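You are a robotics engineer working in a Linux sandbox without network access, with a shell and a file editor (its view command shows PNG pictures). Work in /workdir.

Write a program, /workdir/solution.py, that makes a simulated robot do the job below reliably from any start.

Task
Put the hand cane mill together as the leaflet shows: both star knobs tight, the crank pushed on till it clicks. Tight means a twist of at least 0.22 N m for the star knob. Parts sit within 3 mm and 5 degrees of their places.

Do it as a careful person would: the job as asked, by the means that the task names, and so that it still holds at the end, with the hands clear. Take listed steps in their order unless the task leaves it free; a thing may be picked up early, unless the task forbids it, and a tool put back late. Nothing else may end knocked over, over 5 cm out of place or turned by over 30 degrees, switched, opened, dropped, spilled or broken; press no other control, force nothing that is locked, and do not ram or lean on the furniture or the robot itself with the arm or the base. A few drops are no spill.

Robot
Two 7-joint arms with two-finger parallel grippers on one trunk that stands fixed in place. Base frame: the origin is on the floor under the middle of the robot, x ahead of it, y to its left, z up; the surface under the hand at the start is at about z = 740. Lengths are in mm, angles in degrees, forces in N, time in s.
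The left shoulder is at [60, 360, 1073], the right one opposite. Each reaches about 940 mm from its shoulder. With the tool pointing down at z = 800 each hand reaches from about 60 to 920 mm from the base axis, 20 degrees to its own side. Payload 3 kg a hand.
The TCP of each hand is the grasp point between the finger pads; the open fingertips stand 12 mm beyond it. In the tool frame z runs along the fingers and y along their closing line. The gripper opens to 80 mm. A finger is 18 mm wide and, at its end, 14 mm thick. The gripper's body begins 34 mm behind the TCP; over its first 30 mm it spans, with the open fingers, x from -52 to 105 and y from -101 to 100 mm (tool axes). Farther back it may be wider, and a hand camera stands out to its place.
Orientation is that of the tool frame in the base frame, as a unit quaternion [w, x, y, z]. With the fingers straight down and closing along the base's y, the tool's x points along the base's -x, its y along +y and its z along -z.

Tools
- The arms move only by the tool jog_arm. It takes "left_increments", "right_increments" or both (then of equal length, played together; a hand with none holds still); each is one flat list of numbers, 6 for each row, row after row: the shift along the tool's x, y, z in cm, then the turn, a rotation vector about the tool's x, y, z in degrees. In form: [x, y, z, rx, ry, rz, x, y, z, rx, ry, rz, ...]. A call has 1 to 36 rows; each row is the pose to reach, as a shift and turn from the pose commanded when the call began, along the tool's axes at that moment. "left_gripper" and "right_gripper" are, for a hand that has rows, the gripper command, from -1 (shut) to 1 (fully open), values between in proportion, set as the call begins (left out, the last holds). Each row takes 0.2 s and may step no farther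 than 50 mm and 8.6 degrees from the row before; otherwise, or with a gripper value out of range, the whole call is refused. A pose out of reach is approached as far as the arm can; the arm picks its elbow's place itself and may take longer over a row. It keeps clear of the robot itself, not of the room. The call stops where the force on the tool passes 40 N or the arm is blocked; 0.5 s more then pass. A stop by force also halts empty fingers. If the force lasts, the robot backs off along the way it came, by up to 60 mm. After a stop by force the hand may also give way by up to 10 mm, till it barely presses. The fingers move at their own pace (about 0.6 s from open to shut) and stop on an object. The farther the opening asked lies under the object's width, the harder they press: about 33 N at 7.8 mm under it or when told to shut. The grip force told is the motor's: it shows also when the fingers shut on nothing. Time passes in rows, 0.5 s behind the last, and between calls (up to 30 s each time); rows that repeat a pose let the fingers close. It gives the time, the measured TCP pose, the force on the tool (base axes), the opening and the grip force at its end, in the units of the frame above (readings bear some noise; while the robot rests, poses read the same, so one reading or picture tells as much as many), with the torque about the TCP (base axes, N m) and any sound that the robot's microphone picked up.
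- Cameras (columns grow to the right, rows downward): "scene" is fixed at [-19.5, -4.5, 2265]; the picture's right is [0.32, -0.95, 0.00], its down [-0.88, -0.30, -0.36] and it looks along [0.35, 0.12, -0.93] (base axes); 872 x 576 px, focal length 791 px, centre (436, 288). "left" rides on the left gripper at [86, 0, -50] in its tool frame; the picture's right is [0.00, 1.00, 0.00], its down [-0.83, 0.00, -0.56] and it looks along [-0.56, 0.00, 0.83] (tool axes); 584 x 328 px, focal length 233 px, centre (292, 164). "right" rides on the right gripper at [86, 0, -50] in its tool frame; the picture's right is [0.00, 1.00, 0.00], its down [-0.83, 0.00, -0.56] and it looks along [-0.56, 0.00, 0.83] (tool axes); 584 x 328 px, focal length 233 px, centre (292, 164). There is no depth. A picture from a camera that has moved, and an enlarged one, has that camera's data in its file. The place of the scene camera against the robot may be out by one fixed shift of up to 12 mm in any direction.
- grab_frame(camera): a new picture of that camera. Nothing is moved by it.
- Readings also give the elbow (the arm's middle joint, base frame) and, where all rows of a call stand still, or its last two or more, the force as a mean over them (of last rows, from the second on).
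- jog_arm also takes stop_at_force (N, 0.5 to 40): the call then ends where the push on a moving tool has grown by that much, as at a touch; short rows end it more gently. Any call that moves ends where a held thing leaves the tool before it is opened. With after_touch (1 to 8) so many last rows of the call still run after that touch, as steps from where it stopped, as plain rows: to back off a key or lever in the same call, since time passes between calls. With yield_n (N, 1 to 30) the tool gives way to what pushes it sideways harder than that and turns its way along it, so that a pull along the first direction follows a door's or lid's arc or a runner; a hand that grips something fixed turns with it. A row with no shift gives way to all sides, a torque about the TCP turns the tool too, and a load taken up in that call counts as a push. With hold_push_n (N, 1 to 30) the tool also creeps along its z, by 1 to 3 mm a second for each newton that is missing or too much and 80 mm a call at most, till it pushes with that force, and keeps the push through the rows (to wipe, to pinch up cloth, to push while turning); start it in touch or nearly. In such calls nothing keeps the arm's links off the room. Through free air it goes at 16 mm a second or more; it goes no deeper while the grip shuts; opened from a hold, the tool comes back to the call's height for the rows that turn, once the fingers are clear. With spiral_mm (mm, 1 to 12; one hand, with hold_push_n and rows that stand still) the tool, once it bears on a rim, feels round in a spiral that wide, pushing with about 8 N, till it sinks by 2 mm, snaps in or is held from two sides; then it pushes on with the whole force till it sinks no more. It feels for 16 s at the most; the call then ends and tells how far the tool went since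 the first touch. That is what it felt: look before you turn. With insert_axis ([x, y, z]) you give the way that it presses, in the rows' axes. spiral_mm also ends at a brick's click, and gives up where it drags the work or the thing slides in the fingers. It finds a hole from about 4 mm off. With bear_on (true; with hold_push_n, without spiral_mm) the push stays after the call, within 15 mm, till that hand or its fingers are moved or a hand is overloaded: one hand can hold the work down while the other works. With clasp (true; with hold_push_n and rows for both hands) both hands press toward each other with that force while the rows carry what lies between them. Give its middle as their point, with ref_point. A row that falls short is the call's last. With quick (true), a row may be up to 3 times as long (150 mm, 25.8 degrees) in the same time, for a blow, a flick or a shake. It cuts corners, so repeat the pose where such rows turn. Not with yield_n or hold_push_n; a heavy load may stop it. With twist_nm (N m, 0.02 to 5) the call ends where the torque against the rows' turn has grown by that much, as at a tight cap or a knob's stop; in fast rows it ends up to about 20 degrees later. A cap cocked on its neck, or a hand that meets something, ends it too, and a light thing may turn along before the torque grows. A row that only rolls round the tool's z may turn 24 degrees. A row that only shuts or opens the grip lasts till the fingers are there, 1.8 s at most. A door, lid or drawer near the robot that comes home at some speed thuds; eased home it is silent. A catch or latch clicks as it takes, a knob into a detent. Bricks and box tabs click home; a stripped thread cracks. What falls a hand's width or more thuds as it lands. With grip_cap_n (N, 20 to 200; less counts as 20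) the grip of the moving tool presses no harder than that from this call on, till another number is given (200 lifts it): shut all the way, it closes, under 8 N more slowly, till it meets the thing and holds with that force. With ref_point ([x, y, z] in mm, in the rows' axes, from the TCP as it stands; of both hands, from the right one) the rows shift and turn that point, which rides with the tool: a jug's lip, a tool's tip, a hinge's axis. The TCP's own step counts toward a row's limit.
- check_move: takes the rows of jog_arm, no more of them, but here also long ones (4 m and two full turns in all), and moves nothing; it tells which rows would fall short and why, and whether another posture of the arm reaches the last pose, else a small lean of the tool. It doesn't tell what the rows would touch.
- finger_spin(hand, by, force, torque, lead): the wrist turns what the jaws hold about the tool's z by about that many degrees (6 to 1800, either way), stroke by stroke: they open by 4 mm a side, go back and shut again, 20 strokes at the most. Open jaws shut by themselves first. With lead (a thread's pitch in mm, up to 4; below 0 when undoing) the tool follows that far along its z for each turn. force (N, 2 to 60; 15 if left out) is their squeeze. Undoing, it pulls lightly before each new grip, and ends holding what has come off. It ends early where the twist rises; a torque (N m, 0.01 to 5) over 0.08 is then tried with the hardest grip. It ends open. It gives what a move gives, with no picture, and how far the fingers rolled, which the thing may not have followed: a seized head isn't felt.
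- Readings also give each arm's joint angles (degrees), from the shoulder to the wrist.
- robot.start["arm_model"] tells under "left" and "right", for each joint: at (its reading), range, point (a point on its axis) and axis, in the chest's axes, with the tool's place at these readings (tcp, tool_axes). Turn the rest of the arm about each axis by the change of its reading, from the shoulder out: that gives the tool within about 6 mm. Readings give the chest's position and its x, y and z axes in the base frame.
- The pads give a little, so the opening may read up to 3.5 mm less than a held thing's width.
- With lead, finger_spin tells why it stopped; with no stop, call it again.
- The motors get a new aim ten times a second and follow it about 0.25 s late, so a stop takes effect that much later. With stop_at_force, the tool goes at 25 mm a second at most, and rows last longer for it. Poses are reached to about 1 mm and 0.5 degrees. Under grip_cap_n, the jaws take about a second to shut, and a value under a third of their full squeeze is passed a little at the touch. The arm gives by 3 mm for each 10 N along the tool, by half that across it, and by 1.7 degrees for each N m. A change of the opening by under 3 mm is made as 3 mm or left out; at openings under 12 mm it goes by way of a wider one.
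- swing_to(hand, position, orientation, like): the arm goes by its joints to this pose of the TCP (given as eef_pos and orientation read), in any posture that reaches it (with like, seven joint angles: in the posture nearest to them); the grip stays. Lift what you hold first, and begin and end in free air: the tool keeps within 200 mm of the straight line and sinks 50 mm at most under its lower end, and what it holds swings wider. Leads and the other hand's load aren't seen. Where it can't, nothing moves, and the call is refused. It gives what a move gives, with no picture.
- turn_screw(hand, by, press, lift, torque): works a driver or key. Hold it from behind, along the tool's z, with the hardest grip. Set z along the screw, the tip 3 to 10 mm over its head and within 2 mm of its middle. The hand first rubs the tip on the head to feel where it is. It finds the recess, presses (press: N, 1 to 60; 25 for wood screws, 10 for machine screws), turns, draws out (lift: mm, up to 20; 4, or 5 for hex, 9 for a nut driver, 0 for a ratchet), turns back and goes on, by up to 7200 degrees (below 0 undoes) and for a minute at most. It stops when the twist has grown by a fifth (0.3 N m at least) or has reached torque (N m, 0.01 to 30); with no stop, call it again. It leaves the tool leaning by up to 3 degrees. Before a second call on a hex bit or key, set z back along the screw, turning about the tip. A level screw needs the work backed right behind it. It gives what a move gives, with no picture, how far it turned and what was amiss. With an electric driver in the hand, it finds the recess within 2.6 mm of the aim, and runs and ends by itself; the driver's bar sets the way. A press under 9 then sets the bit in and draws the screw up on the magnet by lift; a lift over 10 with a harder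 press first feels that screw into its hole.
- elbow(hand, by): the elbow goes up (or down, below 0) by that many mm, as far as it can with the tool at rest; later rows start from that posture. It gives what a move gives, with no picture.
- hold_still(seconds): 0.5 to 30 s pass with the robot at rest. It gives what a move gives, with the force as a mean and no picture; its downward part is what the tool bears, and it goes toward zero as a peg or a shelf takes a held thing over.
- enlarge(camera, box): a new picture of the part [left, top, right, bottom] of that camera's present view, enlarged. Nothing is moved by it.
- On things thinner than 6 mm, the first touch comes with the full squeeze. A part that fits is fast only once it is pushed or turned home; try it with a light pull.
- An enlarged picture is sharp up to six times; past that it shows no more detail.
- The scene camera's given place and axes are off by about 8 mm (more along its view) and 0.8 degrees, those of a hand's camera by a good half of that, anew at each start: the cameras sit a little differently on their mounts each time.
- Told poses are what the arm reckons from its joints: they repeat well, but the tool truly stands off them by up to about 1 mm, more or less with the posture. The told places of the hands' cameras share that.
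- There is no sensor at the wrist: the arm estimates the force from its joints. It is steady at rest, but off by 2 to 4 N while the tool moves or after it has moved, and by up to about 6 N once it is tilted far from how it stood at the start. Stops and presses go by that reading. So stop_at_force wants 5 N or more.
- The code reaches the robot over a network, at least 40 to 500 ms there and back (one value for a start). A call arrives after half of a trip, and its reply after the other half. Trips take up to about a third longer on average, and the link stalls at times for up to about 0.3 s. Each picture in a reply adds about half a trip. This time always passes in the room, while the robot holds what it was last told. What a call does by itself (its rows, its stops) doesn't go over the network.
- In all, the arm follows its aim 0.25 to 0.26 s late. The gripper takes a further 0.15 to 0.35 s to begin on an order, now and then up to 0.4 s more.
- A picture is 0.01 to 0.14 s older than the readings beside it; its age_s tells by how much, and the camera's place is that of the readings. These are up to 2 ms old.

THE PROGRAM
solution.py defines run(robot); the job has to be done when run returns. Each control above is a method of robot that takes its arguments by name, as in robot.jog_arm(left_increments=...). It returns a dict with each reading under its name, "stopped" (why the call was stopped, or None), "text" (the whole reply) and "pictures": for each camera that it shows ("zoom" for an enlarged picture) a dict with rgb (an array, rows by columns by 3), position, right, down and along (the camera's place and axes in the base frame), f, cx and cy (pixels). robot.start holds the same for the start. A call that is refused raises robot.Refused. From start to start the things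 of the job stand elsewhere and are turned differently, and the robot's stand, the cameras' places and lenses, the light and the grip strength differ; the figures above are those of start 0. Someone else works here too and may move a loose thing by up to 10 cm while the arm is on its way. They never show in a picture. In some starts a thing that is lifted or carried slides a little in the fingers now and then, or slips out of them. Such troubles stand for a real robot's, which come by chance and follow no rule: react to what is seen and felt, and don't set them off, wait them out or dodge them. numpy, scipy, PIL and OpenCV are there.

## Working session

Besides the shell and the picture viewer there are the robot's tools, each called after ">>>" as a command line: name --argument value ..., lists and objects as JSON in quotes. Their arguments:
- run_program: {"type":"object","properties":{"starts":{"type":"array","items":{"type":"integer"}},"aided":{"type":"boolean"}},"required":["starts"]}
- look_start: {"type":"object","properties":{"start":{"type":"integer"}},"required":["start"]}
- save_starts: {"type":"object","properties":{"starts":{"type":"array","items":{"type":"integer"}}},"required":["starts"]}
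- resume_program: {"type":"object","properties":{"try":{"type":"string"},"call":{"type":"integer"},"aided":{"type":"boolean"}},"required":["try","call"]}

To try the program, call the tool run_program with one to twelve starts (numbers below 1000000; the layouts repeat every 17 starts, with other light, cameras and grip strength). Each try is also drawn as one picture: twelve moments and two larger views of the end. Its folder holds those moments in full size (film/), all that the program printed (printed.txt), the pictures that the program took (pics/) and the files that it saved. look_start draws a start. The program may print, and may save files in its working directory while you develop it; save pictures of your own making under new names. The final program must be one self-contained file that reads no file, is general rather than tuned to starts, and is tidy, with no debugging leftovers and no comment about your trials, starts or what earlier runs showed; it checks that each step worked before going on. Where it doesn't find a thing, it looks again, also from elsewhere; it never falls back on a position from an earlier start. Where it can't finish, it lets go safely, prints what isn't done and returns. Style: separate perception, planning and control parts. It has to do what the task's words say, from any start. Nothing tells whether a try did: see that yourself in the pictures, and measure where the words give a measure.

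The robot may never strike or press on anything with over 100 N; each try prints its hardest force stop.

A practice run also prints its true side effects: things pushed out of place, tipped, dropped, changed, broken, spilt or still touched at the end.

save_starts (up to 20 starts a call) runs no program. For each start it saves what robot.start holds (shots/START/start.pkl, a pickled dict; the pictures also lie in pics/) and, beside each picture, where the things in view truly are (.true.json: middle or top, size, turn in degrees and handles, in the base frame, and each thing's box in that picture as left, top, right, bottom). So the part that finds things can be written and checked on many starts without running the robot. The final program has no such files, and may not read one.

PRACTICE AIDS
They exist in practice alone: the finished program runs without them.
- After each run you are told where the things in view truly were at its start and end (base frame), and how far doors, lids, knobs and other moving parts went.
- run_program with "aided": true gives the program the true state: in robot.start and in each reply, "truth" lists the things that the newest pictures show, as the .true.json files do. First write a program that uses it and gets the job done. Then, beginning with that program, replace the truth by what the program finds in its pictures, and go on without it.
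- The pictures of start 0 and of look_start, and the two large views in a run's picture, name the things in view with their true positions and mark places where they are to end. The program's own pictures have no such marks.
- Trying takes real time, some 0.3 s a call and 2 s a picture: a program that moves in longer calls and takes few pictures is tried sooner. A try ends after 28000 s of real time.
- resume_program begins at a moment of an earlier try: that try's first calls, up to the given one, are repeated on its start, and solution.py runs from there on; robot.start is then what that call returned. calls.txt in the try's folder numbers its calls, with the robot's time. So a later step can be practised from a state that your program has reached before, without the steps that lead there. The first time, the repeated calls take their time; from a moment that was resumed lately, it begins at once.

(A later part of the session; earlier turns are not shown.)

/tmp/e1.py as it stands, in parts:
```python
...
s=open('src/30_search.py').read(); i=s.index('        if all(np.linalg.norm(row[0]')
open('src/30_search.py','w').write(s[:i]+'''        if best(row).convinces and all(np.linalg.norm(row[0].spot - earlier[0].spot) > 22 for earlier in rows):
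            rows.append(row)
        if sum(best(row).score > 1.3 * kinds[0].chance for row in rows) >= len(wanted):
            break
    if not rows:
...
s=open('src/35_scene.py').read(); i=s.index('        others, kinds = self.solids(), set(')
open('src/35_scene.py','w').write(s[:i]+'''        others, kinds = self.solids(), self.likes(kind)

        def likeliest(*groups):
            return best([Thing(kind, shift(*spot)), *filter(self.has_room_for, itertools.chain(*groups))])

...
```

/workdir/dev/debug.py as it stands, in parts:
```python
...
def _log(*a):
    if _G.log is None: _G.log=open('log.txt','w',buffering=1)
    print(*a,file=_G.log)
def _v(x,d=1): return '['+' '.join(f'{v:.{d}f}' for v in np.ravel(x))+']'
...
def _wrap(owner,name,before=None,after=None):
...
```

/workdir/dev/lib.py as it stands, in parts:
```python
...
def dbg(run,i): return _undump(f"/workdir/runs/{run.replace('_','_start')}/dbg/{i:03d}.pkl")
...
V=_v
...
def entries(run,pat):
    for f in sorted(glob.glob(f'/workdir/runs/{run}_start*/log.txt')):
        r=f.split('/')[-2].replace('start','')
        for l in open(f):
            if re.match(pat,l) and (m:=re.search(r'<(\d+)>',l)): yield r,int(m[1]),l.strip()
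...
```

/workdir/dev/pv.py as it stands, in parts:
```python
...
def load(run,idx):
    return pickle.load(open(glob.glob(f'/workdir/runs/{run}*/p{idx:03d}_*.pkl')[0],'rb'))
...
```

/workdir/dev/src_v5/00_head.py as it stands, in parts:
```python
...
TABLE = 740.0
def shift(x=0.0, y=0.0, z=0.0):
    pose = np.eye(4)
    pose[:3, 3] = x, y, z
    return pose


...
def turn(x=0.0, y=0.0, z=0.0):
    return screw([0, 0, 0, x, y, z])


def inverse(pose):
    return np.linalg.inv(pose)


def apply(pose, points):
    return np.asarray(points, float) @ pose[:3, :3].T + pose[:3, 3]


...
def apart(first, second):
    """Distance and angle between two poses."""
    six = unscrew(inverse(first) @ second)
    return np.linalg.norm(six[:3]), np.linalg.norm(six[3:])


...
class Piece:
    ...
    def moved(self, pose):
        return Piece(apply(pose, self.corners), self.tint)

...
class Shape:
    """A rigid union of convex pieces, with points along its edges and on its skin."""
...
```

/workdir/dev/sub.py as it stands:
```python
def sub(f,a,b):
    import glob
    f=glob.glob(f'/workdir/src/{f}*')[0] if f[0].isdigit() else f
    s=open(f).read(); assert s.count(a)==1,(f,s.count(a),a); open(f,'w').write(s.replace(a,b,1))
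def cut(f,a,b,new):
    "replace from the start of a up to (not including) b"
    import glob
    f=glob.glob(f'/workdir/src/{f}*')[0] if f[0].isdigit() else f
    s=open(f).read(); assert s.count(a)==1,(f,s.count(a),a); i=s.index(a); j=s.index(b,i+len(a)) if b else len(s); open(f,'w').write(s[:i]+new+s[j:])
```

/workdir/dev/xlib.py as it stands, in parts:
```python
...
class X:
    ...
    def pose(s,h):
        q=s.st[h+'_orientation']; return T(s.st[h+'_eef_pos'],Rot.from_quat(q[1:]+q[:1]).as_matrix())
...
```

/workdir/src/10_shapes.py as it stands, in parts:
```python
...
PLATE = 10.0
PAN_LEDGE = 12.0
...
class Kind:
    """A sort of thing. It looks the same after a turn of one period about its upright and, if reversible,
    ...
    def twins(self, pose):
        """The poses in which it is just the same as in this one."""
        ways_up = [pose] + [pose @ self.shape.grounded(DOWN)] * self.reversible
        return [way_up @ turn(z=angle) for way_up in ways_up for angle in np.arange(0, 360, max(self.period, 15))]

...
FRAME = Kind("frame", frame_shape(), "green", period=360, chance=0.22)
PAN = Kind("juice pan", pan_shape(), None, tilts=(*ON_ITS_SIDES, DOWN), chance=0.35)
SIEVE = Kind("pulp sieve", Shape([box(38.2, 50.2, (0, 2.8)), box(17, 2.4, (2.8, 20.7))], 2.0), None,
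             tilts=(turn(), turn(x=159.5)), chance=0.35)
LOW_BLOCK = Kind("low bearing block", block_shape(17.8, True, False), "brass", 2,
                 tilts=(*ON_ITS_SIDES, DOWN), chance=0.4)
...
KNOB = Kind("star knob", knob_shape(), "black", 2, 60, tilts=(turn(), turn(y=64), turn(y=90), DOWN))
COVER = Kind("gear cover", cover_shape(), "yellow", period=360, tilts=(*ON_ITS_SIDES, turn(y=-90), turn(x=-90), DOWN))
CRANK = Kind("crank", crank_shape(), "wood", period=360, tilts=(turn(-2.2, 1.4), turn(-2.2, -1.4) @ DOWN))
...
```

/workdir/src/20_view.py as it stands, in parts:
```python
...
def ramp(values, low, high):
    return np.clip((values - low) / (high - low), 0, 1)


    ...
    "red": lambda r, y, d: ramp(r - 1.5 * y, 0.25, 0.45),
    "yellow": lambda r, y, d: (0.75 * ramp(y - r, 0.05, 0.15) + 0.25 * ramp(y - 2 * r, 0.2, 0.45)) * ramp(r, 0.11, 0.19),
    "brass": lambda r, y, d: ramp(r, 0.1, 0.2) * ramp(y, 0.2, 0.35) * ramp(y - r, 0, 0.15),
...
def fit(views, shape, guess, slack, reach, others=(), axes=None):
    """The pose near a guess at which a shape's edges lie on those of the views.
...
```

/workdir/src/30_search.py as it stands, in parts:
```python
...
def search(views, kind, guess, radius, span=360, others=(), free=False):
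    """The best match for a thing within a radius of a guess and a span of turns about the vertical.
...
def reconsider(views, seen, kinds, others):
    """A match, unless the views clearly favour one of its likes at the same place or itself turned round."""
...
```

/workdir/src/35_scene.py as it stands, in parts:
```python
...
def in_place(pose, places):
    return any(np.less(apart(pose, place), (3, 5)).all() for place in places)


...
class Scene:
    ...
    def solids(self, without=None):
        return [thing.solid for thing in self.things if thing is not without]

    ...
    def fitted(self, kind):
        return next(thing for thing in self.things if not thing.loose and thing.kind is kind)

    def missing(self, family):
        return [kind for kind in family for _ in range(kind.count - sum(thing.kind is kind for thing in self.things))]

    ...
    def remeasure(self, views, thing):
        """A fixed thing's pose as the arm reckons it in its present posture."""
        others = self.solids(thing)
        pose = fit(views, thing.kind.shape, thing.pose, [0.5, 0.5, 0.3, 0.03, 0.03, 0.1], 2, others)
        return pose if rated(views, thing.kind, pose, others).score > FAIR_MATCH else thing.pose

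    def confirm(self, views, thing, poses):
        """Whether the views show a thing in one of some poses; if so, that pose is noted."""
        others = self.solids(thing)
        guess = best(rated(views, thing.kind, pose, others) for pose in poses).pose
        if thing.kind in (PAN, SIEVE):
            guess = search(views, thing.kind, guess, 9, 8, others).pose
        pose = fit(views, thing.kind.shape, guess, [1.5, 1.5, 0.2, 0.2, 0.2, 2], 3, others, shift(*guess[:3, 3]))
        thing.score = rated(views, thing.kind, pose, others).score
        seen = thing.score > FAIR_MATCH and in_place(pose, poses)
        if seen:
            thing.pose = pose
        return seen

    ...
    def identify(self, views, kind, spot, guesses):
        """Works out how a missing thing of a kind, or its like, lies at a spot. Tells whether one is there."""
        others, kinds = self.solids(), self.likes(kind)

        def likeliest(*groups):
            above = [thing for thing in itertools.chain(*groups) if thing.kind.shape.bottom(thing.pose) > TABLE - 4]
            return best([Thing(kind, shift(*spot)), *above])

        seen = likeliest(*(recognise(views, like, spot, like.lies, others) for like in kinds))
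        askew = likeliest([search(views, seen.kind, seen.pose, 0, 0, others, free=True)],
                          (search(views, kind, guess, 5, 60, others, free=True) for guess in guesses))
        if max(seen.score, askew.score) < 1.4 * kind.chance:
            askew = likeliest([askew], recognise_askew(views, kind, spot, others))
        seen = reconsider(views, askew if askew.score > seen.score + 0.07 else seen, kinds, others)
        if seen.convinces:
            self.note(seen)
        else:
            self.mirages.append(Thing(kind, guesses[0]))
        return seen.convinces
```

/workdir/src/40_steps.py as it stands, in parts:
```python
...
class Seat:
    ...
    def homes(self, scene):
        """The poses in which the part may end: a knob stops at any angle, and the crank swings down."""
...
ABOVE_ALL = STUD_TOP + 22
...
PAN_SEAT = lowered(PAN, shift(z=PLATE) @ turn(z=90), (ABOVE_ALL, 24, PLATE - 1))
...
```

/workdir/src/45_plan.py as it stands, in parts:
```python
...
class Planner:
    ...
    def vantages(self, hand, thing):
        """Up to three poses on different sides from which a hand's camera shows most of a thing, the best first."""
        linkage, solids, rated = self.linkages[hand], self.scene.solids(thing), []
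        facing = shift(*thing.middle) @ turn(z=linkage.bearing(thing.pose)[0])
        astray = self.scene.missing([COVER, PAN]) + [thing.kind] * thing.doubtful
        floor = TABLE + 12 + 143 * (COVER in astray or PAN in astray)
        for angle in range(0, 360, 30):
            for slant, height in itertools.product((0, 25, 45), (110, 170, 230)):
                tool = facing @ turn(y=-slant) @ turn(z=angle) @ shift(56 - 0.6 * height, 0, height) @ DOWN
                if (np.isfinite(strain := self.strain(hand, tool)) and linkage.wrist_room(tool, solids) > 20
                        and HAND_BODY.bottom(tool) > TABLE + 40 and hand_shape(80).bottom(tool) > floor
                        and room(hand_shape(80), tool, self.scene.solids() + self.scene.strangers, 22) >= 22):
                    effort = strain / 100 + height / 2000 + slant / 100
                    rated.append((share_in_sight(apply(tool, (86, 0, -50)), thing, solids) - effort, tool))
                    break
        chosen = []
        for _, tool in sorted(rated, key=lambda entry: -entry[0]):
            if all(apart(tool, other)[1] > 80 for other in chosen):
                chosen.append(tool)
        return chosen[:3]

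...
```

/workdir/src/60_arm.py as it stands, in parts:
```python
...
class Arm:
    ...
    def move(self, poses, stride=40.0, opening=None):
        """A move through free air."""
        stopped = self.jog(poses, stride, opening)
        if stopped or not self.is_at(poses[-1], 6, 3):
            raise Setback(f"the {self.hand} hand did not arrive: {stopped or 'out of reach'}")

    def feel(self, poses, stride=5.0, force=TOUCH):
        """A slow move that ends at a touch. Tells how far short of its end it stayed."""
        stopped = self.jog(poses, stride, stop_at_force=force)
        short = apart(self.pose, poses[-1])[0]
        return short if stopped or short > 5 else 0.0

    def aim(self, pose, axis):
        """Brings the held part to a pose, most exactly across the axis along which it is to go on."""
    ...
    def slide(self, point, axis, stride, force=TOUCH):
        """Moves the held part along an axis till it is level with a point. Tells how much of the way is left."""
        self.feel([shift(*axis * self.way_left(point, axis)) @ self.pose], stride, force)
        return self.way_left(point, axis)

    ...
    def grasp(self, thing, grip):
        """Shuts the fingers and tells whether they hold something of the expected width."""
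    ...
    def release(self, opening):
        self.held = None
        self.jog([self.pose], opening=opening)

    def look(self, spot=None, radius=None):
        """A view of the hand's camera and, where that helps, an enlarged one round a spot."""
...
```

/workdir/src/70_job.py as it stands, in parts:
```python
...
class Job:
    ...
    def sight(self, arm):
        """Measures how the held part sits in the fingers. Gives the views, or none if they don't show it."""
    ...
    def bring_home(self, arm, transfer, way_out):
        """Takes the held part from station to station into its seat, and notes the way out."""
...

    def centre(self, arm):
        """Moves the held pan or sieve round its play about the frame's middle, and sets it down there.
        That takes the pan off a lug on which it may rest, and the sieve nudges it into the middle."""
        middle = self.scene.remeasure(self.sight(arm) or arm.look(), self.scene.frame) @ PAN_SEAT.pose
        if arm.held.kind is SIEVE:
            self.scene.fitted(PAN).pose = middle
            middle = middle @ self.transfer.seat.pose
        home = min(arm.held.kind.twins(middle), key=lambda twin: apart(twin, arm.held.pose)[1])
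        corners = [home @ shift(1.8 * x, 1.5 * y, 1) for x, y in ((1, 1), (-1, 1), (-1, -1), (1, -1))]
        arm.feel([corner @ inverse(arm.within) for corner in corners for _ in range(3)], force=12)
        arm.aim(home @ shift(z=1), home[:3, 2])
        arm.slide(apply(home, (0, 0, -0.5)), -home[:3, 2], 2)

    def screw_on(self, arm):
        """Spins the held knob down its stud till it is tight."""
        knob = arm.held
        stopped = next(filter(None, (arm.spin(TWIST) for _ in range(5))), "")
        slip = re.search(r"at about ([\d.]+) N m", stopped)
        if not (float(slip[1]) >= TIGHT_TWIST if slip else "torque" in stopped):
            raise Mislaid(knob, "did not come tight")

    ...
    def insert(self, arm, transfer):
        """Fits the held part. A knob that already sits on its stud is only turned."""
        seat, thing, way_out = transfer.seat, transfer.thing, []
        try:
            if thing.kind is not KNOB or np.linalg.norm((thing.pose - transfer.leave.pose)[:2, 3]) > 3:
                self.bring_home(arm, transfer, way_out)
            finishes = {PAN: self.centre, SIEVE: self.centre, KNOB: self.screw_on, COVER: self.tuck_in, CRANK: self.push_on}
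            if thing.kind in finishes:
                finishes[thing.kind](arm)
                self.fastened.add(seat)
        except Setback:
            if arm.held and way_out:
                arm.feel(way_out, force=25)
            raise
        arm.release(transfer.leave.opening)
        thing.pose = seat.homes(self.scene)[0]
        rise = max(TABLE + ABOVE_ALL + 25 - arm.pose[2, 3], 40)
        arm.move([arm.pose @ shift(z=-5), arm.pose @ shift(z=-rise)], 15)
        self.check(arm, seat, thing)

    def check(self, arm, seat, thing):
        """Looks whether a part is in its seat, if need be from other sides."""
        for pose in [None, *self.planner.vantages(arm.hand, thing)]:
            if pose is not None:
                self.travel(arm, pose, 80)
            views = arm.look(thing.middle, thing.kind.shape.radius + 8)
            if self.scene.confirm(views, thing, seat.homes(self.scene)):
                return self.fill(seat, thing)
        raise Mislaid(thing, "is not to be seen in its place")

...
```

```bash
cd /workdir && sed -n '240,275p' src/20_view.py; cat > /tmp/c7.py <<'E'
from lib import *
BOTH=replace(PAN,shape=Shape(PAN.shape.pieces+[p.moved(shift(z=PAN_LEDGE)) for p in SIEVE.shape.pieces],2.0))
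for run in ('041','045'):
  for r,i,l in entries(run,'confirm pulp'):
    views,(s,th,b)=dbg(r,i)
    d=json.load(open(f"runs/{r.replace('_','_start')}/final.json")); T=d['truth']; F=inverse(np.array(d['frame']))
    k=[apply(F,x['centre']) for x in T if 'knob' in x['name'] and x['centre'][2]>900]
    if len(k)<2: continue
    o=np.mean(k,0); tp=[apply(F,x['centre'])-o for x in T if 'pan' in x['name']][0]; ts=[apply(F,x['centre'])-o for x in T if 'sieve' in x['name']][0]
    fr=s.frame; pan=s.fitted(PAN)
    fp=fit(views,FRAME.shape,fr.pose,[1,1,0.5,.03,.03,.2],3,s.solids(fr))
    oth=[(FRAME.shape,fp)]
    home=fp@PAN_SEAT.pose
    a=search(views,BOTH,home,9,8,oth)
    p=search(views,PAN,home,9,8,oth+[th.solid])
    sv=search(views,SIEVE,a.pose@shift(z=PAN_LEDGE),0,0,oth+[(PAN.shape,a.pose)])
    rel=lambda q:(inverse(fp)@q)[:2,3]
    print(r,'true',V(tp[:2]),V(ts[:2]),'fr',V((inverse(fr.pose)@fp)[:3,3]),'both',V(rel(a.pose)),'%.2f'%a.score,'pan',V(rel(p.pose)),'%.2f'%p.score,'sv',V(rel(sv.pose)),'%.2f'%sv.score,'old',V((inverse(fr.pose)@th.pose)[:2,3]))
E
dev/py /tmp/c7.py
```

```text
    return step


def narrowing(reach):
    return [reach / 2 ** k for k in range(5) if reach / 2 ** k > 0.9] + [0.6]


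def fit(views, shape, guess, slack, reach, others=(), axes=None):
    """The pose near a guess at which a shape's edges lie on those of the views.

    The slack tells how far the guess may be out along and about its own axes, or the ones given."""
    first = axes = guess if axes is None else axes
    within = inverse(axes) @ guess
    for now in narrowing(reach):
        matches = [EdgeMatch(view, shape, axes @ within, now, others) for view in views]
        levers = [match.levers(axes) for match in matches]
        axes = axes @ screw(settle(matches, levers, unscrew(inverse(first) @ axes), np.array(slack, float), now))
    return axes @ within/workdir/src/20_view.py:234: RuntimeWarning: divide by zero encountered in power
  stiffness, force = np.diag(slack ** -2.0), -offset / slack ** 2
/workdir/src/20_view.py:234: RuntimeWarning: invalid value encountered in divide
  stiffness, force = np.diag(slack ** -2.0), -offset / slack ** 2
numpy/linalg/_linalg.py:2431: RuntimeWarning: invalid value encountered in det
  r = _umath_linalg.det(a, signature=signature)
Traceback (most recent call last):
  File "/tmp/c7.py", line 16, in <module>
    sv=search(views,SIEVE,a.pose@shift(z=PAN_LEDGE),0,0,oth+[(PAN.shape,a.pose)])
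  File "/workdir/src/30_search.py", line 142, in search
    fitted = [fit(views, kind.shape, pose, slack, reach, others, shift(*apply(pose, kind.shape.middle)))
              ~~~^^^^^^^^^^^^^^^^^^^^^^^^^^^^^^^^^^^^^^^^^^^^^^^^^^^^^^^^^^^^^^^^^^^^^^^^^^^^^^^^^^^^^^^
  File "/workdir/src/20_view.py", line 256, in fit
    axes = axes @ screw(settle(matches, levers, unscrew(inverse(first) @ axes), np.array(slack, float), now))
                                                ~~~~~~~^^^^^^^^^^^^^^^^^^^^^^^
  File "/workdir/src/00_head.py", line 45, in unscrew
    return np.r_[pose[:3, 3], Rotation.from_matrix(pose[:3, :3]).as_rotvec(degrees=True)]
                              ~~~~~~~~~~~~~~~~~~~~^^^^^^^^^^^^^^
  File "scipy/spatial/transform/_rotation.pyx", line 1159, in scipy.spatial.transform._rotation.Rotation.from_matrix
numpy.linalg.LinAlgError: SVD did not converge
```

```bash
cd /workdir && sed -i 's/,0,0,oth+/,0,2,oth+/' /tmp/c7.py && dev/py /tmp/c7.py
```

```text
041_34 true [-1.0 -1.1] [-1.0 -1.1] fr [0.4 -0.3 -0.2] both [-0.2 0.2] 0.67 pan [0.2 0.1] 0.67 sv [-0.2 0.4] 0.73 old [0.1 0.3]
041_36 true [-1.0 -0.1] [-0.0 -0.0] fr [0.0 1.0 -0.2] both [-0.2 0.8] 0.66 pan [-0.4 0.7] 0.69 sv [0.0 0.6] 0.65 old [0.1 2.0]
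041_37 true [-0.5 -1.0] [-0.5 -2.0] fr [0.2 -0.5 -0.1] both [0.4 -0.2] 0.63 pan [1.4 -0.2] 0.63 sv [0.5 -0.5] 0.69 old [0.7 -0.7]
041_38 true [-0.5 -1.5] [-0.5 -1.5] fr [1.0 -0.9 -0.2] both [-0.3 -0.9] 0.59 pan [0.1 -0.8] 0.56 sv [-0.2 -0.5] 0.70 old [0.8 -1.3]
041_39 true [-1.1 -1.4] [-0.1 -1.5] fr [-0.2 -0.6 0.0] both [-0.2 -0.7] 0.58 pan [-0.2 -0.9] 0.56 sv [-0.1 -0.5] 0.67 old [-0.2 -0.8]
041_40 true [-0.0 -0.5] [-0.1 -1.5] fr [0.5 -0.4 0.2] both [-0.1 -0.4] 0.61 pan [-0.2 0.1] 0.60 sv [-0.1 -0.7] 0.69 old [0.5 -1.0]
041_41 true [0.0 -0.9] [-0.9 1.1] fr [-0.5 -0.0 -0.0] both [-0.9 -1.5] 0.63 pan [0.4 -1.6] 0.73 sv [-0.9 0.0] 0.69 old [-1.9 -0.9]
041_42 true [1.1 1.5] [1.1 1.5] fr [-0.6 0.6 0.1] both [1.2 2.1] 0.60 pan [1.6 1.3] 0.57 sv [1.1 2.4] 0.74 old [0.5 3.0]
041_43 true [-1.0 -0.5] [0.0 -0.5] fr [0.6 -0.4 0.2] both [-0.8 -0.1] 0.66 pan [-0.9 -0.1] 0.67 sv [-0.3 -0.1] 0.67 old [0.4 -0.7]
041_45 true [0.6 -0.9] [0.5 0.0] fr [-0.3 0.1 0.2] both [0.4 1.1] 0.60 pan [0.2 -0.5] 0.63 sv [0.5 0.8] 0.69 old [0.2 1.0]
045_46 true [0.0 -0.5] [0.0 -0.5] fr [-0.5 0.5 -0.2] both [0.1 -0.0] 0.61 pan [1.5 0.5] 0.63 sv [0.0 0.2] 0.73 old [-0.4 0.9]
045_47 true [-0.1 1.5] [1.0 0.6] fr [0.8 -0.5 -0.0] both [0.6 1.6] 0.61 pan [0.5 1.7] 0.58 sv [0.8 1.6] 0.67 old [1.6 1.3]
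045_48 true [-0.5 -0.4] [0.5 -0.5] fr [0.6 1.0 0.1] both [0.6 -0.3] 0.62 pan [0.8 -0.5] 0.65 sv [0.5 -0.3] 0.66 old [1.2 0.8]
045_49 true [-0.4 -1.0] [-0.4 -1.0] fr [0.4 0.0 0.0] both [0.1 -0.6] 0.65 pan [0.5 -0.7] 0.66 sv [-0.0 -0.5] 0.71 old [0.4 -0.3]
045_50 true [-0.3 3.0] [0.7 3.0] fr [1.0 -1.4 0.1] both [0.9 3.2] 0.60 pan [0.5 3.0] 0.61 sv [1.0 3.2] 0.63 old [2.1 -1.9]
045_51 true [-1.0 -0.0] [0.1 -1.0] fr [0.3 -0.3 0.1] both [-0.1 -0.1] 0.65 pan [-0.3 -0.0] 0.67 sv [0.1 -0.3] 0.67 old [0.4 -0.3]
045_52 true [-1.5 -0.5] [-1.5 -0.5] fr [0.2 -0.7 -0.1] both [-1.2 0.4] 0.64 pan [-0.5 0.4] 0.67 sv [-1.2 0.3] 0.67 old [-1.9 -0.1]
045_8842 true [-1.0 -1.1] [-0.9 -2.1] fr [-0.1 -0.3 0.1] both [-0.3 -0.3] 0.64 pan [-0.4 -0.1] 0.65 sv [-0.2 -0.8] 0.66 old [-0.3 -0.8]
```

```bash
cd /workdir && cat > /tmp/e1.py <<'E'
from sub import *
sub('45','''        astray = self.scene.missing([COVER, PAN]) + [thing.kind] * thing.doubtful
        floor = TABLE + 12 + 143 * (COVER in astray or PAN in astray)
''','''        tall_part_astray = self.scene.missing([COVER, PAN]) or thing.doubtful and thing.kind in (COVER, PAN)
        floor = TABLE + (155 if tall_part_astray else 12)
''')
sub('10','''LOW_BLOCK = Kind(''','''FULL_PAN = replace(PAN, shape=Shape(PAN.shape.pieces + [piece.moved(shift(z=PAN_LEDGE))
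                                                        for piece in SIEVE.shape.pieces], 2.0))
LOW_BLOCK = Kind(''')
sub('35','''        seen = reconsider(views, askew if askew.score > seen.score + 0.07 else seen, kinds, others)
''','''        if askew.score > seen.score + 0.07 and not (seen.convinces and in_place(askew.pose, kind.twins(seen.pose))):
            seen = askew
        seen = reconsider(views, seen, kinds, others)
''')
sub('35','''    def confirm(self''','''    def pan_error(self, views):
        """The shift by which the pan, with the sieve in it, is seen to be off the middle of the frame."""
        frame = fit(views, FRAME.shape, self.frame.pose, [1, 1, 0.5, 0.03, 0.03, 0.2], 3, self.solids(self.frame))
        middle = frame @ shift(z=PLATE) @ turn(z=90)
        seen = search(views, FULL_PAN, middle, 9, 8, [(FRAME.shape, frame)])
        return (seen.pose - middle)[:3, 3] if seen.convinces else np.zeros(3)

    def confirm(self''')
cut('70','    def centre(self, arm):','    def screw_on','''    def withdraw(self, arm):
        """Lets go of a part in the mill and takes the hand back out."""
        arm.release(self.transfer.leave.opening)
        rise = max(TABLE + ABOVE_ALL + 25 - arm.pose[2, 3], 40)
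        arm.move([arm.pose @ shift(z=-5), arm.pose @ shift(z=-rise)], 15)

    def wiggle(self, arm, home):
        """Moves the held pan or sieve round its play about a pose, and sets it down there.
        That takes the pan off a lug on which it may rest, and the sieve nudges the pan along with it."""
        corners = [home @ shift(1.8 * x, 1.5 * y, 1) for x, y in ((1, 1), (-1, 1), (-1, -1), (1, -1))]
        arm.feel([corner @ inverse(arm.within) for corner in corners for _ in range(3)], force=12)
        arm.aim(home @ shift(z=1), home[:3, 2])
        arm.slide(apply(home, (0, 0, -0.5)), -home[:3, 2], 2)

    def centre(self, arm):
        """Sets the held pan or sieve down in the middle of the frame."""
        middle = self.scene.remeasure(self.sight(arm) or arm.look(), self.scene.frame) @ PAN_SEAT.pose
        if arm.held.kind is SIEVE:
            self.scene.fitted(PAN).pose = middle
            middle = middle @ self.transfer.seat.pose
        self.wiggle(arm, min(arm.held.kind.twins(middle), key=lambda twin: apart(twin, arm.held.pose)[1]))

    def true_up(self, arm, release_pose):
        """Takes hold of the sieve again and shifts the pan with it, if they are seen to be off the middle."""
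        sieve = self.transfer.thing
        error = self.scene.pan_error(arm.look(sieve.middle, SIEVE.shape.radius + 8))
        if np.linalg.norm(error) > 1.5:
            if arm.feel([release_pose]) < 2 and arm.grasp(sieve, self.transfer.grip):
                self.wiggle(arm, shift(*-error) @ release_pose @ arm.within)
            self.withdraw(arm)

''')
cut('70','        seat, thing, way_out = transfer.seat, transfer.thing, []','    def check(self','''        seat, thing, way_out = transfer.seat, transfer.thing, []
        finish = {PAN: self.centre, SIEVE: self.centre, KNOB: self.screw_on, COVER: self.tuck_in, CRANK: self.push_on}
        try:
            if thing.kind is not KNOB or np.linalg.norm((thing.pose - transfer.leave.pose)[:2, 3]) > 3:
                self.bring_home(arm, transfer, way_out)
            if thing.kind in finish:
                finish[thing.kind](arm)
                self.fastened.add(seat)
        except Setback:
            if arm.held and way_out:
                arm.feel(way_out, force=25)
            raise
        release_pose = arm.pose
        thing.pose, arm.held = seat.homes(self.scene)[0], None
        self.withdraw(arm)
        if thing.kind is SIEVE:
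            self.true_up(arm, release_pose)
        self.check(arm, seat, thing)

''')
sub('20','''    "yellow": lambda r, y, d: (0.75 * ramp(y - r, 0.05, 0.15) + 0.25 * ramp(y - 2 * r, 0.2, 0.45)) * ramp(r, 0.11, 0.19),''',
'''    "yellow": lambda r, y, d: (3 * ramp(y - r, 0.05, 0.15) + ramp(y - 2 * r, 0.2, 0.45)) / 4 * ramp(r, 0.11, 0.19),''')
E
dev/py /tmp/e1.py; sed -n '/def insert/,/def check/p' src/70_job.py; cat > /tmp/c8.py <<'E'
from lib import *
views,(s,kind,spot,g,r)=dbg('045_50',14)
print(V(s.things[-1].middle),s.things[-1].score); s.things.pop()
print(s.identify(views,kind,spot,g),V(s.things[-1].middle),s.things[-1].score)
E
dev/py /tmp/c8.py; cat dev/build.sh
```

```text
    def insert(self, arm, transfer):
        """Fits the held part. A knob that already sits on its stud is only turned."""
        seat, thing, way_out = transfer.seat, transfer.thing, []
        finish = {PAN: self.centre, SIEVE: self.centre, KNOB: self.screw_on, COVER: self.tuck_in, CRANK: self.push_on}
        try:
            if thing.kind is not KNOB or np.linalg.norm((thing.pose - transfer.leave.pose)[:2, 3]) > 3:
                self.bring_home(arm, transfer, way_out)
            if thing.kind in finish:
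                finish[thing.kind](arm)
                self.fastened.add(seat)
        except Setback:
            if arm.held and way_out:
                arm.feel(way_out, force=25)
            raise
        release_pose = arm.pose
        thing.pose, arm.held = seat.homes(self.scene)[0], None
        self.withdraw(arm)
        if thing.kind is SIEVE:
            self.true_up(arm, release_pose)
        self.check(arm, seat, thing)

    def check(self, arm, seat, thing):
[453.2 434.8 748.0] 0.6129982023742008
True [452.8 434.2 750.3] 0.41218391953499856
#!/bin/bash
# build.sh final | build.sh [STOP] [RESUME_PKL] [EXP]
cd /workdir
cat src/*.py > solution.py
if [ "$1" != final ]; then
  cat dev/debug.py >> solution.py
  R=${2:+/workdir/$2}; X=${3:+/workdir/$3}
  echo "_STOP=${1:-99}; _RESUME='$R'; _EXP='$X'" >> solution.py
fi
python3 -c "exec(open('solution.py').read())"
```

```bash
cd /workdir && dev/py - <<'E'
from sub import *
sub('70','''        release_pose = arm.pose
        thing.pose, arm.held = seat.homes(self.scene)[0], None
''','''        release_pose, thing.pose = arm.pose, seat.homes(self.scene)[0]
''')
E
cat >> dev/hooks.py <<'E'
_wrap(Scene,'pan_error',None,lambda r,b,*a:_log('pan_error',_v(r)))
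E
cat > dev/x5.py <<'E'
_wig=Job.wiggle; _n=[0]
def _w2(self,arm,home):
    if arm.held.kind is SIEVE and not _n[0]:
        _n[0]=1; home=shift(0,3.5*(1 if int(home[0,3])%2 else -1),0)@home
    _wig(self,arm,home)
Job.wiggle=_w2
_chk=Job.check
def _c2(self,arm,seat,thing):
    if thing.kind is SIEVE: self.scene.pan_error(arm.look(thing.middle,72))
    return _chk(self,arm,seat,thing)
Job.check=_c2
E
bash dev/build.sh 2 "" dev/x5.py; grep -n "_STOP" dev/*.py | cut -c1-200
```

```text
dev/hooks.py:5:    if i>=_STOP: raise SystemExit('stop')
```

>>> run_program --starts '[50,42,47,41,36,54,55,56]' --aided true

```text
start 50: the program ran to its end; ended at 354 s after 181 calls; force stops 0; side effects: none; picture: runs/046_start50/film.png
truly, at the start (base frame, mm): juice pan middle [466.0, 344.0, 752.0], turned 78.0 degrees; pulp sieve middle [484.0, 510.0, 750.0], turned -76.0 degrees; low bearing block middle [681.0, 25.0, 749.0], turned -70.0 degrees; tall bearing block middle [822.0, -72.0, 764.0], turned 76.0 degrees; pinned bearing block middle [435.0, 164.0, 755.0], turned 168.0 degrees; rubber buffer middle [456.0, -301.0, 748.0], turned 136.0 degrees; low bearing block middle [708.0, -80.0, 749.0], turned 96.0 degrees; tall bearing block middle [598.0, -22.0, 764.0], turned 126.0 degrees; pinned bearing block middle [721.0, -176.0, 755.0], turned -91.0 degrees; rubber buffer middle [653.0, -272.0, 748.0], turned 159.0 degrees; short roller middle [613.0, 475.0, 776.0], turned 15.0 degrees; long roller middle [697.0, 485.0, 776.0], turned 15.0 degrees; bridge plate middle [715.0, 196.0, 759.0], turned -66.0 degrees; gear cover middle [704.0, 684.0, 811.0], turned 67.0 degrees; star knob middle [595.0, -359.0, 754.0], turned 80.0 degrees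; star knob middle [393.0, -5.0, 754.0], turned -143.0 degrees
truly, at the end (base frame, mm): juice pan middle [552.0, 171.0, 762.0], turned 93.0 degrees; pulp sieve middle [551.0, 173.0, 772.0], turned -88.0 degrees; low bearing block middle [681.0, 25.0, 749.0], turned -70.0 degrees; tall bearing block middle [822.0, -72.0, 764.0], turned 76.0 degrees; pinned bearing block middle [435.0, 164.0, 755.0], turned 168.0 degrees; rubber buffer middle [456.0, -301.0, 748.0], turned 136.0 degrees; low bearing block middle [708.0, -80.0, 749.0], turned 96.0 degrees; tall bearing block middle [598.0, -22.0, 764.0], turned 126.0 degrees; pinned bearing block middle [721.0, -176.0, 755.0], turned -91.0 degrees; rubber buffer middle [653.0, -272.0, 748.0], turned 159.0 degrees; short roller middle [420.0, -149.0, 762.0], turned 37.0 degrees; long roller middle [697.0, 485.0, 776.0], turned 15.0 degrees; bridge plate middle [715.0, 196.0, 759.0], turned -66.0 degrees; gear cover middle [704.0, 684.0, 811.0], turned 67.0 degrees; star knob middle [595.0, -359.0, 754.0], turned 80.0 degrees; star knob middle [393.0, -5.0, 754.0], turned -143.0 degrees
Not fitted: low bearing block, low bearing block, short roller, tall bearing block, tall bearing block, long roller, pinned bearing block, pinned bearing block, rubber buffer, rubber buffer, bridge plate, star knob, star knob, gear cover, crank.
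EXC SystemExit('stop')
filled 2 cpu 56 wall 314 rss 207

start 42: the program ran to its end; ended at 165 s after 117 calls; force stops 0; side effects: none; picture: runs/046_start42/film.png
truly, at the start (base frame, mm): juice pan middle [525.0, 416.0, 752.0], turned 153.0 degrees; pulp sieve middle [606.0, 628.0, 750.0], turned -25.0 degrees; low bearing block middle [618.0, -41.0, 749.0], turned -173.0 degrees; tall bearing block middle [752.0, 224.0, 764.0], turned 156.0 degrees; pinned bearing block middle [503.0, 51.0, 755.0], turned -136.0 degrees; rubber buffer middle [596.0, -121.0, 748.0], turned -9.0 degrees; low bearing block middle [648.0, 39.0, 749.0], turned 19.0 degrees; tall bearing block middle [391.0, -95.0, 764.0], turned 46.0 degrees; pinned bearing block middle [435.0, 277.0, 755.0], turned -105.0 degrees; rubber buffer middle [342.0, 7.0, 748.0], turned -42.0 degrees; short roller middle [651.0, 454.0, 776.0], turned 6.0 degrees; long roller middle [736.0, 450.0, 776.0], turned 6.0 degrees; bridge plate middle [759.0, 112.0, 759.0], turned -101.0 degrees; gear cover middle [790.0, 638.0, 811.0], turned 158.0 degrees; star knob middle [564.0, 88.0, 754.0], turned 168.0 degrees; star knob middle [703.0, -60.0, 754.0], turned 99.0 degrees
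truly, at the end (base frame, mm): juice pan middle [592.0, 193.0, 762.0], turned 91.0 degrees; pulp sieve middle [593.0, 194.0, 772.0], turned -89.0 degrees; low bearing block middle [618.0, -41.0, 749.0], turned -173.0 degrees; tall bearing block middle [752.0, 224.0, 764.0], turned 156.0 degrees; pinned bearing block middle [503.0, 51.0, 755.0], turned -136.0 degrees; rubber buffer middle [596.0, -121.0, 748.0], turned -9.0 degrees; low bearing block middle [648.0, 39.0, 749.0], turned 19.0 degrees; tall bearing block middle [391.0, -95.0, 764.0], turned 46.0 degrees; pinned bearing block middle [435.0, 277.0, 755.0], turned -105.0 degrees; rubber buffer middle [342.0, 7.0, 748.0], turned -42.0 degrees; short roller middle [651.0, 454.0, 776.0], turned 6.0 degrees; long roller middle [736.0, 450.0, 776.0], turned 6.0 degrees; bridge plate middle [759.0, 112.0, 759.0], turned -101.0 degrees; gear cover middle [790.0, 638.0, 811.0], turned 158.0 degrees; star knob middle [564.0, 88.0, 754.0], turned 168.0 degrees; star knob middle [703.0, -60.0, 754.0], turned 99.0 degrees
Not fitted: low bearing block, low bearing block, short roller, tall bearing block, tall bearing block, long roller, pinned bearing block, pinned bearing block, rubber buffer, rubber buffer, bridge plate, star knob, star knob, gear cover, crank.
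EXC SystemExit('stop')
filled 2 cpu 22 wall 167 rss 213

start 47: the program ran to its end; ended at 376 s after 217 calls; force stops 0; side effects: none; picture: runs/046_start47/film.png
truly, at the start (base frame, mm): juice pan middle [414.0, 269.0, 752.0], turned -110.0 degrees; pulp sieve middle [524.0, 557.0, 750.0], turned -109.0 degrees; low bearing block middle [407.0, -380.0, 749.0], turned 155.0 degrees; tall bearing block middle [508.0, -318.0, 764.0], turned 133.0 degrees; pinned bearing block middle [710.0, -59.0, 755.0], turned -171.0 degrees; rubber buffer middle [773.0, -371.0, 748.0], turned -1.0 degrees; low bearing block middle [619.0, -66.0, 749.0], turned -69.0 degrees; tall bearing block middle [416.0, -295.0, 764.0], turned -125.0 degrees; pinned bearing block middle [352.0, 65.0, 755.0], turned -173.0 degrees; rubber buffer middle [472.0, -380.0, 748.0], turned -83.0 degrees; short roller middle [627.0, 377.0, 776.0], turned 17.0 degrees; long roller middle [711.0, 389.0, 776.0], turned 17.0 degrees; bridge plate middle [688.0, 102.0, 759.0], turned -78.0 degrees; gear cover middle [641.0, 560.0, 811.0], turned -5.0 degrees; star knob middle [389.0, -102.0, 754.0], turned -178.0 degrees; star knob middle [775.0, -299.0, 754.0], turned -74.0 degrees
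truly, at the end (base frame, mm): juice pan middle [550.0, 86.0, 762.0], turned -94.0 degrees; pulp sieve middle [549.0, 86.0, 772.0], turned -95.0 degrees; low bearing block middle [407.0, -380.0, 749.0], turned 155.0 degrees; tall bearing block middle [508.0, -318.0, 764.0], turned 133.0 degrees; pinned bearing block middle [710.0, -59.0, 755.0], turned -171.0 degrees; rubber buffer middle [773.0, -371.0, 748.0], turned -1.0 degrees; low bearing block middle [619.0, -66.0, 749.0], turned -69.0 degrees; tall bearing block middle [416.0, -295.0, 764.0], turned -125.0 degrees; pinned bearing block middle [352.0, 65.0, 755.0], turned -173.0 degrees; rubber buffer middle [472.0, -380.0, 748.0], turned -83.0 degrees; short roller middle [627.0, 377.0, 776.0], turned 17.0 degrees; long roller middle [711.0, 389.0, 776.0], turned 17.0 degrees; bridge plate middle [688.0, 102.0, 759.0], turned -78.0 degrees; gear cover middle [641.0, 560.0, 811.0], turned -5.0 degrees; star knob middle [389.0, -102.0, 754.0], turned -178.0 degrees; star knob middle [775.0, -299.0, 754.0], turned -74.0 degrees
Not fitted: low bearing block, low bearing block, short roller, tall bearing block, tall bearing block, long roller, pinned bearing block, pinned bearing block, rubber buffer, rubber buffer, bridge plate, star knob, star knob, gear cover, crank.
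EXC SystemExit('stop')
filled 2 cpu 35 wall 304 rss 178

start 41: the program ran to its end; ended at 250 s after 152 calls; force stops 0; side effects: none; picture: runs/046_start41/film.png
truly, at the start (base frame, mm): juice pan middle [439.0, 226.0, 752.0], turned 17.0 degrees; pulp sieve middle [685.0, 520.0, 750.0], turned -71.0 degrees; low bearing block middle [506.0, -106.0, 749.0], turned 118.0 degrees; tall bearing block middle [634.0, -236.0, 764.0], turned 61.0 degrees; pinned bearing block middle [535.0, -452.0, 755.0], turned -138.0 degrees; rubber buffer middle [803.0, -204.0, 748.0], turned 17.0 degrees; low bearing block middle [773.0, -128.0, 749.0], turned -68.0 degrees; tall bearing block middle [625.0, -120.0, 764.0], turned -142.0 degrees; pinned bearing block middle [800.0, 49.0, 755.0], turned 168.0 degrees; rubber buffer middle [498.0, -183.0, 748.0], turned -122.0 degrees; short roller middle [639.0, 290.0, 776.0], turned 6.0 degrees; long roller middle [724.0, 285.0, 776.0], turned 6.0 degrees; bridge plate middle [739.0, -2.0, 759.0], turned -88.0 degrees; gear cover middle [697.0, 120.0, 811.0], turned -14.0 degrees; star knob middle [664.0, -53.0, 754.0], turned -121.0 degrees; star knob middle [487.0, -307.0, 754.0], turned 146.0 degrees
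truly, at the end (base frame, mm): juice pan middle [577.0, 51.0, 762.0], turned 92.0 degrees; pulp sieve middle [577.0, 52.0, 772.0], turned -88.0 degrees; low bearing block middle [506.0, -106.0, 749.0], turned 118.0 degrees; tall bearing block middle [634.0, -236.0, 764.0], turned 61.0 degrees; pinned bearing block middle [535.0, -452.0, 755.0], turned -138.0 degrees; rubber buffer middle [803.0, -204.0, 748.0], turned 17.0 degrees; low bearing block middle [773.0, -128.0, 749.0], turned -68.0 degrees; tall bearing block middle [625.0, -120.0, 764.0], turned -142.0 degrees; pinned bearing block middle [800.0, 49.0, 755.0], turned 168.0 degrees; rubber buffer middle [498.0, -183.0, 748.0], turned -122.0 degrees; short roller middle [639.0, 290.0, 776.0], turned 6.0 degrees; long roller middle [724.0, 285.0, 776.0], turned 6.0 degrees; bridge plate middle [739.0, -2.0, 759.0], turned -88.0 degrees; gear cover middle [697.0, 120.0, 811.0], turned -14.0 degrees; star knob middle [664.0, -53.0, 754.0], turned -121.0 degrees; star knob middle [487.0, -307.0, 754.0], turned 146.0 degrees
Not fitted: low bearing block, low bearing block, short roller, tall bearing block, tall bearing block, long roller, pinned bearing block, pinned bearing block, rubber buffer, rubber buffer, bridge plate, star knob, star knob, gear cover, crank.
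EXC SystemExit('stop')
filled 2 cpu 24 wall 227 rss 221

start 36: the program ran to its end; ended at 240 s after 165 calls; force stops 0; side effects: none; picture: runs/046_start36/film.png
truly, at the start (base frame, mm): juice pan middle [450.0, 291.0, 752.0], turned -43.0 degrees; pulp sieve middle [651.0, 596.0, 750.0], turned -52.0 degrees; low bearing block middle [603.0, -355.0, 749.0], turned 15.0 degrees; tall bearing block middle [651.0, -267.0, 764.0], turned 83.0 degrees; pinned bearing block middle [822.0, -10.0, 755.0], turned -27.0 degrees; rubber buffer middle [659.0, -17.0, 748.0], turned -142.0 degrees; low bearing block middle [650.0, 30.0, 749.0], turned -103.0 degrees; tall bearing block middle [898.0, -185.0, 764.0], turned 166.0 degrees; pinned bearing block middle [498.0, -24.0, 755.0], turned -165.0 degrees; rubber buffer middle [730.0, -140.0, 748.0], turned 179.0 degrees; short roller middle [726.0, 360.0, 776.0], turned 4.0 degrees; long roller middle [811.0, 353.0, 776.0], turned 4.0 degrees; bridge plate middle [796.0, 119.0, 759.0], turned -70.0 degrees; gear cover middle [861.0, 562.0, 811.0], turned -56.0 degrees; star knob middle [690.0, -78.0, 754.0], turned -124.0 degrees; star knob middle [385.0, -149.0, 754.0], turned 118.0 degrees
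truly, at the end (base frame, mm): juice pan middle [613.0, 167.0, 762.0], turned -93.0 degrees; pulp sieve middle [613.0, 166.0, 772.0], turned -93.0 degrees; low bearing block middle [603.0, -355.0, 749.0], turned 15.0 degrees; tall bearing block middle [651.0, -267.0, 764.0], turned 83.0 degrees; pinned bearing block middle [822.0, -10.0, 755.0], turned -27.0 degrees; rubber buffer middle [659.0, -17.0, 748.0], turned -142.0 degrees; low bearing block middle [650.0, 30.0, 749.0], turned -103.0 degrees; tall bearing block middle [898.0, -185.0, 764.0], turned 166.0 degrees; pinned bearing block middle [498.0, -24.0, 755.0], turned -165.0 degrees; rubber buffer middle [730.0, -140.0, 748.0], turned 179.0 degrees; short roller middle [726.0, 360.0, 776.0], turned 4.0 degrees; long roller middle [811.0, 353.0, 776.0], turned 4.0 degrees; bridge plate middle [796.0, 119.0, 759.0], turned -70.0 degrees; gear cover middle [861.0, 562.0, 811.0], turned -56.0 degrees; star knob middle [690.0, -78.0, 754.0], turned -124.0 degrees; star knob middle [385.0, -149.0, 754.0], turned 118.0 degrees
Not fitted: low bearing block, low bearing block, short roller, tall bearing block, tall bearing block, long roller, pinned bearing block, pinned bearing block, rubber buffer, rubber buffer, bridge plate, star knob, star knob, gear cover, crank.
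EXC SystemExit('stop')
filled 2 cpu 31 wall 219 rss 180

start 54: the program ran to its end; ended at 200 s after 127 calls; force stops 0; side effects: none; picture: runs/046_start54/film.png
truly, at the start (base frame, mm): juice pan middle [408.0, 289.0, 752.0], turned 3.0 degrees; pulp sieve middle [606.0, 702.0, 750.0], turned -82.0 degrees; low bearing block middle [453.0, -258.0, 749.0], turned 125.0 degrees; tall bearing block middle [732.0, -252.0, 764.0], turned 23.0 degrees; pinned bearing block middle [561.0, 38.0, 755.0], turned -115.0 degrees; rubber buffer middle [581.0, -163.0, 748.0], turned 174.0 degrees; low bearing block middle [351.0, 24.0, 749.0], turned -108.0 degrees; tall bearing block middle [520.0, -68.0, 764.0], turned -108.0 degrees; pinned bearing block middle [458.0, 160.0, 755.0], turned 131.0 degrees; rubber buffer middle [802.0, 2.0, 748.0], turned -73.0 degrees; short roller middle [611.0, 478.0, 776.0], turned -28.0 degrees; long roller middle [679.0, 428.0, 776.0], turned -28.0 degrees; bridge plate middle [703.0, 83.0, 759.0], turned -75.0 degrees; gear cover middle [833.0, 609.0, 811.0], turned 28.0 degrees; star knob middle [622.0, 98.0, 754.0], turned -5.0 degrees; star knob middle [424.0, -144.0, 754.0], turned 83.0 degrees
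truly, at the end (base frame, mm): juice pan middle [586.0, 233.0, 762.0], turned -91.0 degrees; pulp sieve middle [586.0, 235.0, 772.0], turned -90.0 degrees; low bearing block middle [453.0, -258.0, 749.0], turned 125.0 degrees; tall bearing block middle [732.0, -252.0, 764.0], turned 23.0 degrees; pinned bearing block middle [561.0, 38.0, 755.0], turned -115.0 degrees; rubber buffer middle [581.0, -163.0, 748.0], turned 174.0 degrees; low bearing block middle [351.0, 24.0, 749.0], turned -108.0 degrees; tall bearing block middle [520.0, -68.0, 764.0], turned -108.0 degrees; pinned bearing block middle [458.0, 160.0, 755.0], turned 131.0 degrees; rubber buffer middle [802.0, 2.0, 748.0], turned -73.0 degrees; short roller middle [611.0, 478.0, 776.0], turned -28.0 degrees; long roller middle [679.0, 428.0, 776.0], turned -28.0 degrees; bridge plate middle [703.0, 83.0, 759.0], turned -75.0 degrees; gear cover middle [833.0, 609.0, 811.0], turned 28.0 degrees; star knob middle [622.0, 98.0, 754.0], turned -5.0 degrees; star knob middle [424.0, -144.0, 754.0], turned 83.0 degrees
Not fitted: low bearing block, low bearing block, short roller, tall bearing block, tall bearing block, long roller, pinned bearing block, pinned bearing block, rubber buffer, rubber buffer, bridge plate, star knob, star knob, gear cover, crank.
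EXC SystemExit('stop')
filled 2 cpu 20 wall 190 rss 209

start 55: the program ran to its end; ended at 238 s after 133 calls; force stops 0; side effects: none; picture: runs/046_start55/film.png
truly, at the start (base frame, mm): juice pan middle [398.0, 294.0, 752.0], turned -125.0 degrees; pulp sieve middle [399.0, 507.0, 750.0], turned -83.0 degrees; low bearing block middle [710.0, 1.0, 749.0], turned 170.0 degrees; tall bearing block middle [592.0, -77.0, 764.0], turned -3.0 degrees; pinned bearing block middle [300.0, 170.0, 755.0], turned 109.0 degrees; rubber buffer middle [505.0, 43.0, 748.0], turned -41.0 degrees; low bearing block middle [429.0, 181.0, 749.0], turned -27.0 degrees; tall bearing block middle [577.0, 44.0, 764.0], turned 86.0 degrees; pinned bearing block middle [597.0, -10.0, 755.0], turned 147.0 degrees; rubber buffer middle [789.0, -161.0, 748.0], turned 115.0 degrees; short roller middle [654.0, 399.0, 776.0], turned -1.0 degrees; long roller middle [737.0, 384.0, 776.0], turned -1.0 degrees; bridge plate middle [682.0, 184.0, 759.0], turned -76.0 degrees; gear cover middle [684.0, 585.0, 811.0], turned -40.0 degrees; star knob middle [488.0, -35.0, 754.0], turned 118.0 degrees; star knob middle [480.0, -192.0, 754.0], turned -105.0 degrees
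truly, at the end (base frame, mm): juice pan middle [534.0, 163.0, 762.0], turned -91.0 degrees; pulp sieve middle [533.0, 163.0, 772.0], turned -91.0 degrees; low bearing block middle [710.0, 1.0, 749.0], turned 170.0 degrees; tall bearing block middle [592.0, -77.0, 764.0], turned -3.0 degrees; pinned bearing block middle [300.0, 170.0, 755.0], turned 109.0 degrees; rubber buffer middle [505.0, 43.0, 748.0], turned -41.0 degrees; low bearing block middle [429.0, 181.0, 749.0], turned -27.0 degrees; tall bearing block middle [577.0, 44.0, 764.0], turned 86.0 degrees; pinned bearing block middle [597.0, -10.0, 755.0], turned 147.0 degrees; rubber buffer middle [789.0, -161.0, 748.0], turned 115.0 degrees; short roller middle [654.0, 399.0, 776.0], turned -1.0 degrees; long roller middle [737.0, 384.0, 776.0], turned -1.0 degrees; bridge plate middle [682.0, 184.0, 759.0], turned -76.0 degrees; gear cover middle [684.0, 585.0, 811.0], turned -40.0 degrees; star knob middle [488.0, -35.0, 754.0], turned 118.0 degrees; star knob middle [480.0, -192.0, 754.0], turned -105.0 degrees
Not fitted: low bearing block, low bearing block, short roller, tall bearing block, tall bearing block, long roller, pinned bearing block, pinned bearing block, rubber buffer, rubber buffer, bridge plate, star knob, star knob, gear cover, crank.
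EXC SystemExit('stop')
filled 2 cpu 22 wall 211 rss 207

start 56: the program ran to its end; ended at 232 s after 123 calls; force stops 0; side effects: none; picture: runs/046_start56/film.png
truly, at the start (base frame, mm): juice pan middle [407.0, 314.0, 752.0], turned 125.0 degrees; pulp sieve middle [537.0, 515.0, 750.0], turned 32.0 degrees; low bearing block middle [528.0, -3.0, 749.0], turned -8.0 degrees; tall bearing block middle [675.0, -38.0, 764.0], turned 178.0 degrees; pinned bearing block middle [710.0, 65.0, 755.0], turned 165.0 degrees; rubber buffer middle [631.0, 29.0, 748.0], turned 145.0 degrees; low bearing block middle [604.0, -65.0, 749.0], turned 88.0 degrees; tall bearing block middle [867.0, -307.0, 764.0], turned 164.0 degrees; pinned bearing block middle [452.0, 177.0, 755.0], turned 9.0 degrees; rubber buffer middle [456.0, -191.0, 748.0], turned -116.0 degrees; short roller middle [694.0, 396.0, 776.0], turned 21.0 degrees; long roller middle [777.0, 413.0, 776.0], turned 21.0 degrees; bridge plate middle [794.0, 143.0, 759.0], turned -73.0 degrees; gear cover middle [721.0, 572.0, 811.0], turned -115.0 degrees; star knob middle [844.0, -8.0, 754.0], turned 26.0 degrees; star knob middle [480.0, -253.0, 754.0], turned -118.0 degrees
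truly, at the end (base frame, mm): juice pan middle [621.0, 177.0, 762.0], turned 94.0 degrees; pulp sieve middle [622.0, 176.0, 772.0], turned -86.0 degrees; low bearing block middle [528.0, -3.0, 749.0], turned -8.0 degrees; tall bearing block middle [675.0, -38.0, 764.0], turned 178.0 degrees; pinned bearing block middle [710.0, 65.0, 755.0], turned 165.0 degrees; rubber buffer middle [631.0, 29.0, 748.0], turned 145.0 degrees; low bearing block middle [604.0, -65.0, 749.0], turned 88.0 degrees; tall bearing block middle [867.0, -307.0, 764.0], turned 164.0 degrees; pinned bearing block middle [452.0, 177.0, 755.0], turned 9.0 degrees; rubber buffer middle [456.0, -191.0, 748.0], turned -116.0 degrees; short roller middle [694.0, 396.0, 776.0], turned 21.0 degrees; long roller middle [777.0, 413.0, 776.0], turned 21.0 degrees; bridge plate middle [794.0, 143.0, 759.0], turned -73.0 degrees; gear cover middle [721.0, 572.0, 811.0], turned -115.0 degrees; star knob middle [844.0, -8.0, 754.0], turned 26.0 degrees; star knob middle [480.0, -253.0, 754.0], turned -118.0 degrees
Not fitted: low bearing block, low bearing block, short roller, tall bearing block, tall bearing block, long roller, pinned bearing block, pinned bearing block, rubber buffer, rubber buffer, bridge plate, star knob, star knob, gear cover, crank.
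EXC SystemExit('stop')
filled 2 cpu 22 wall 201 rss 206
```

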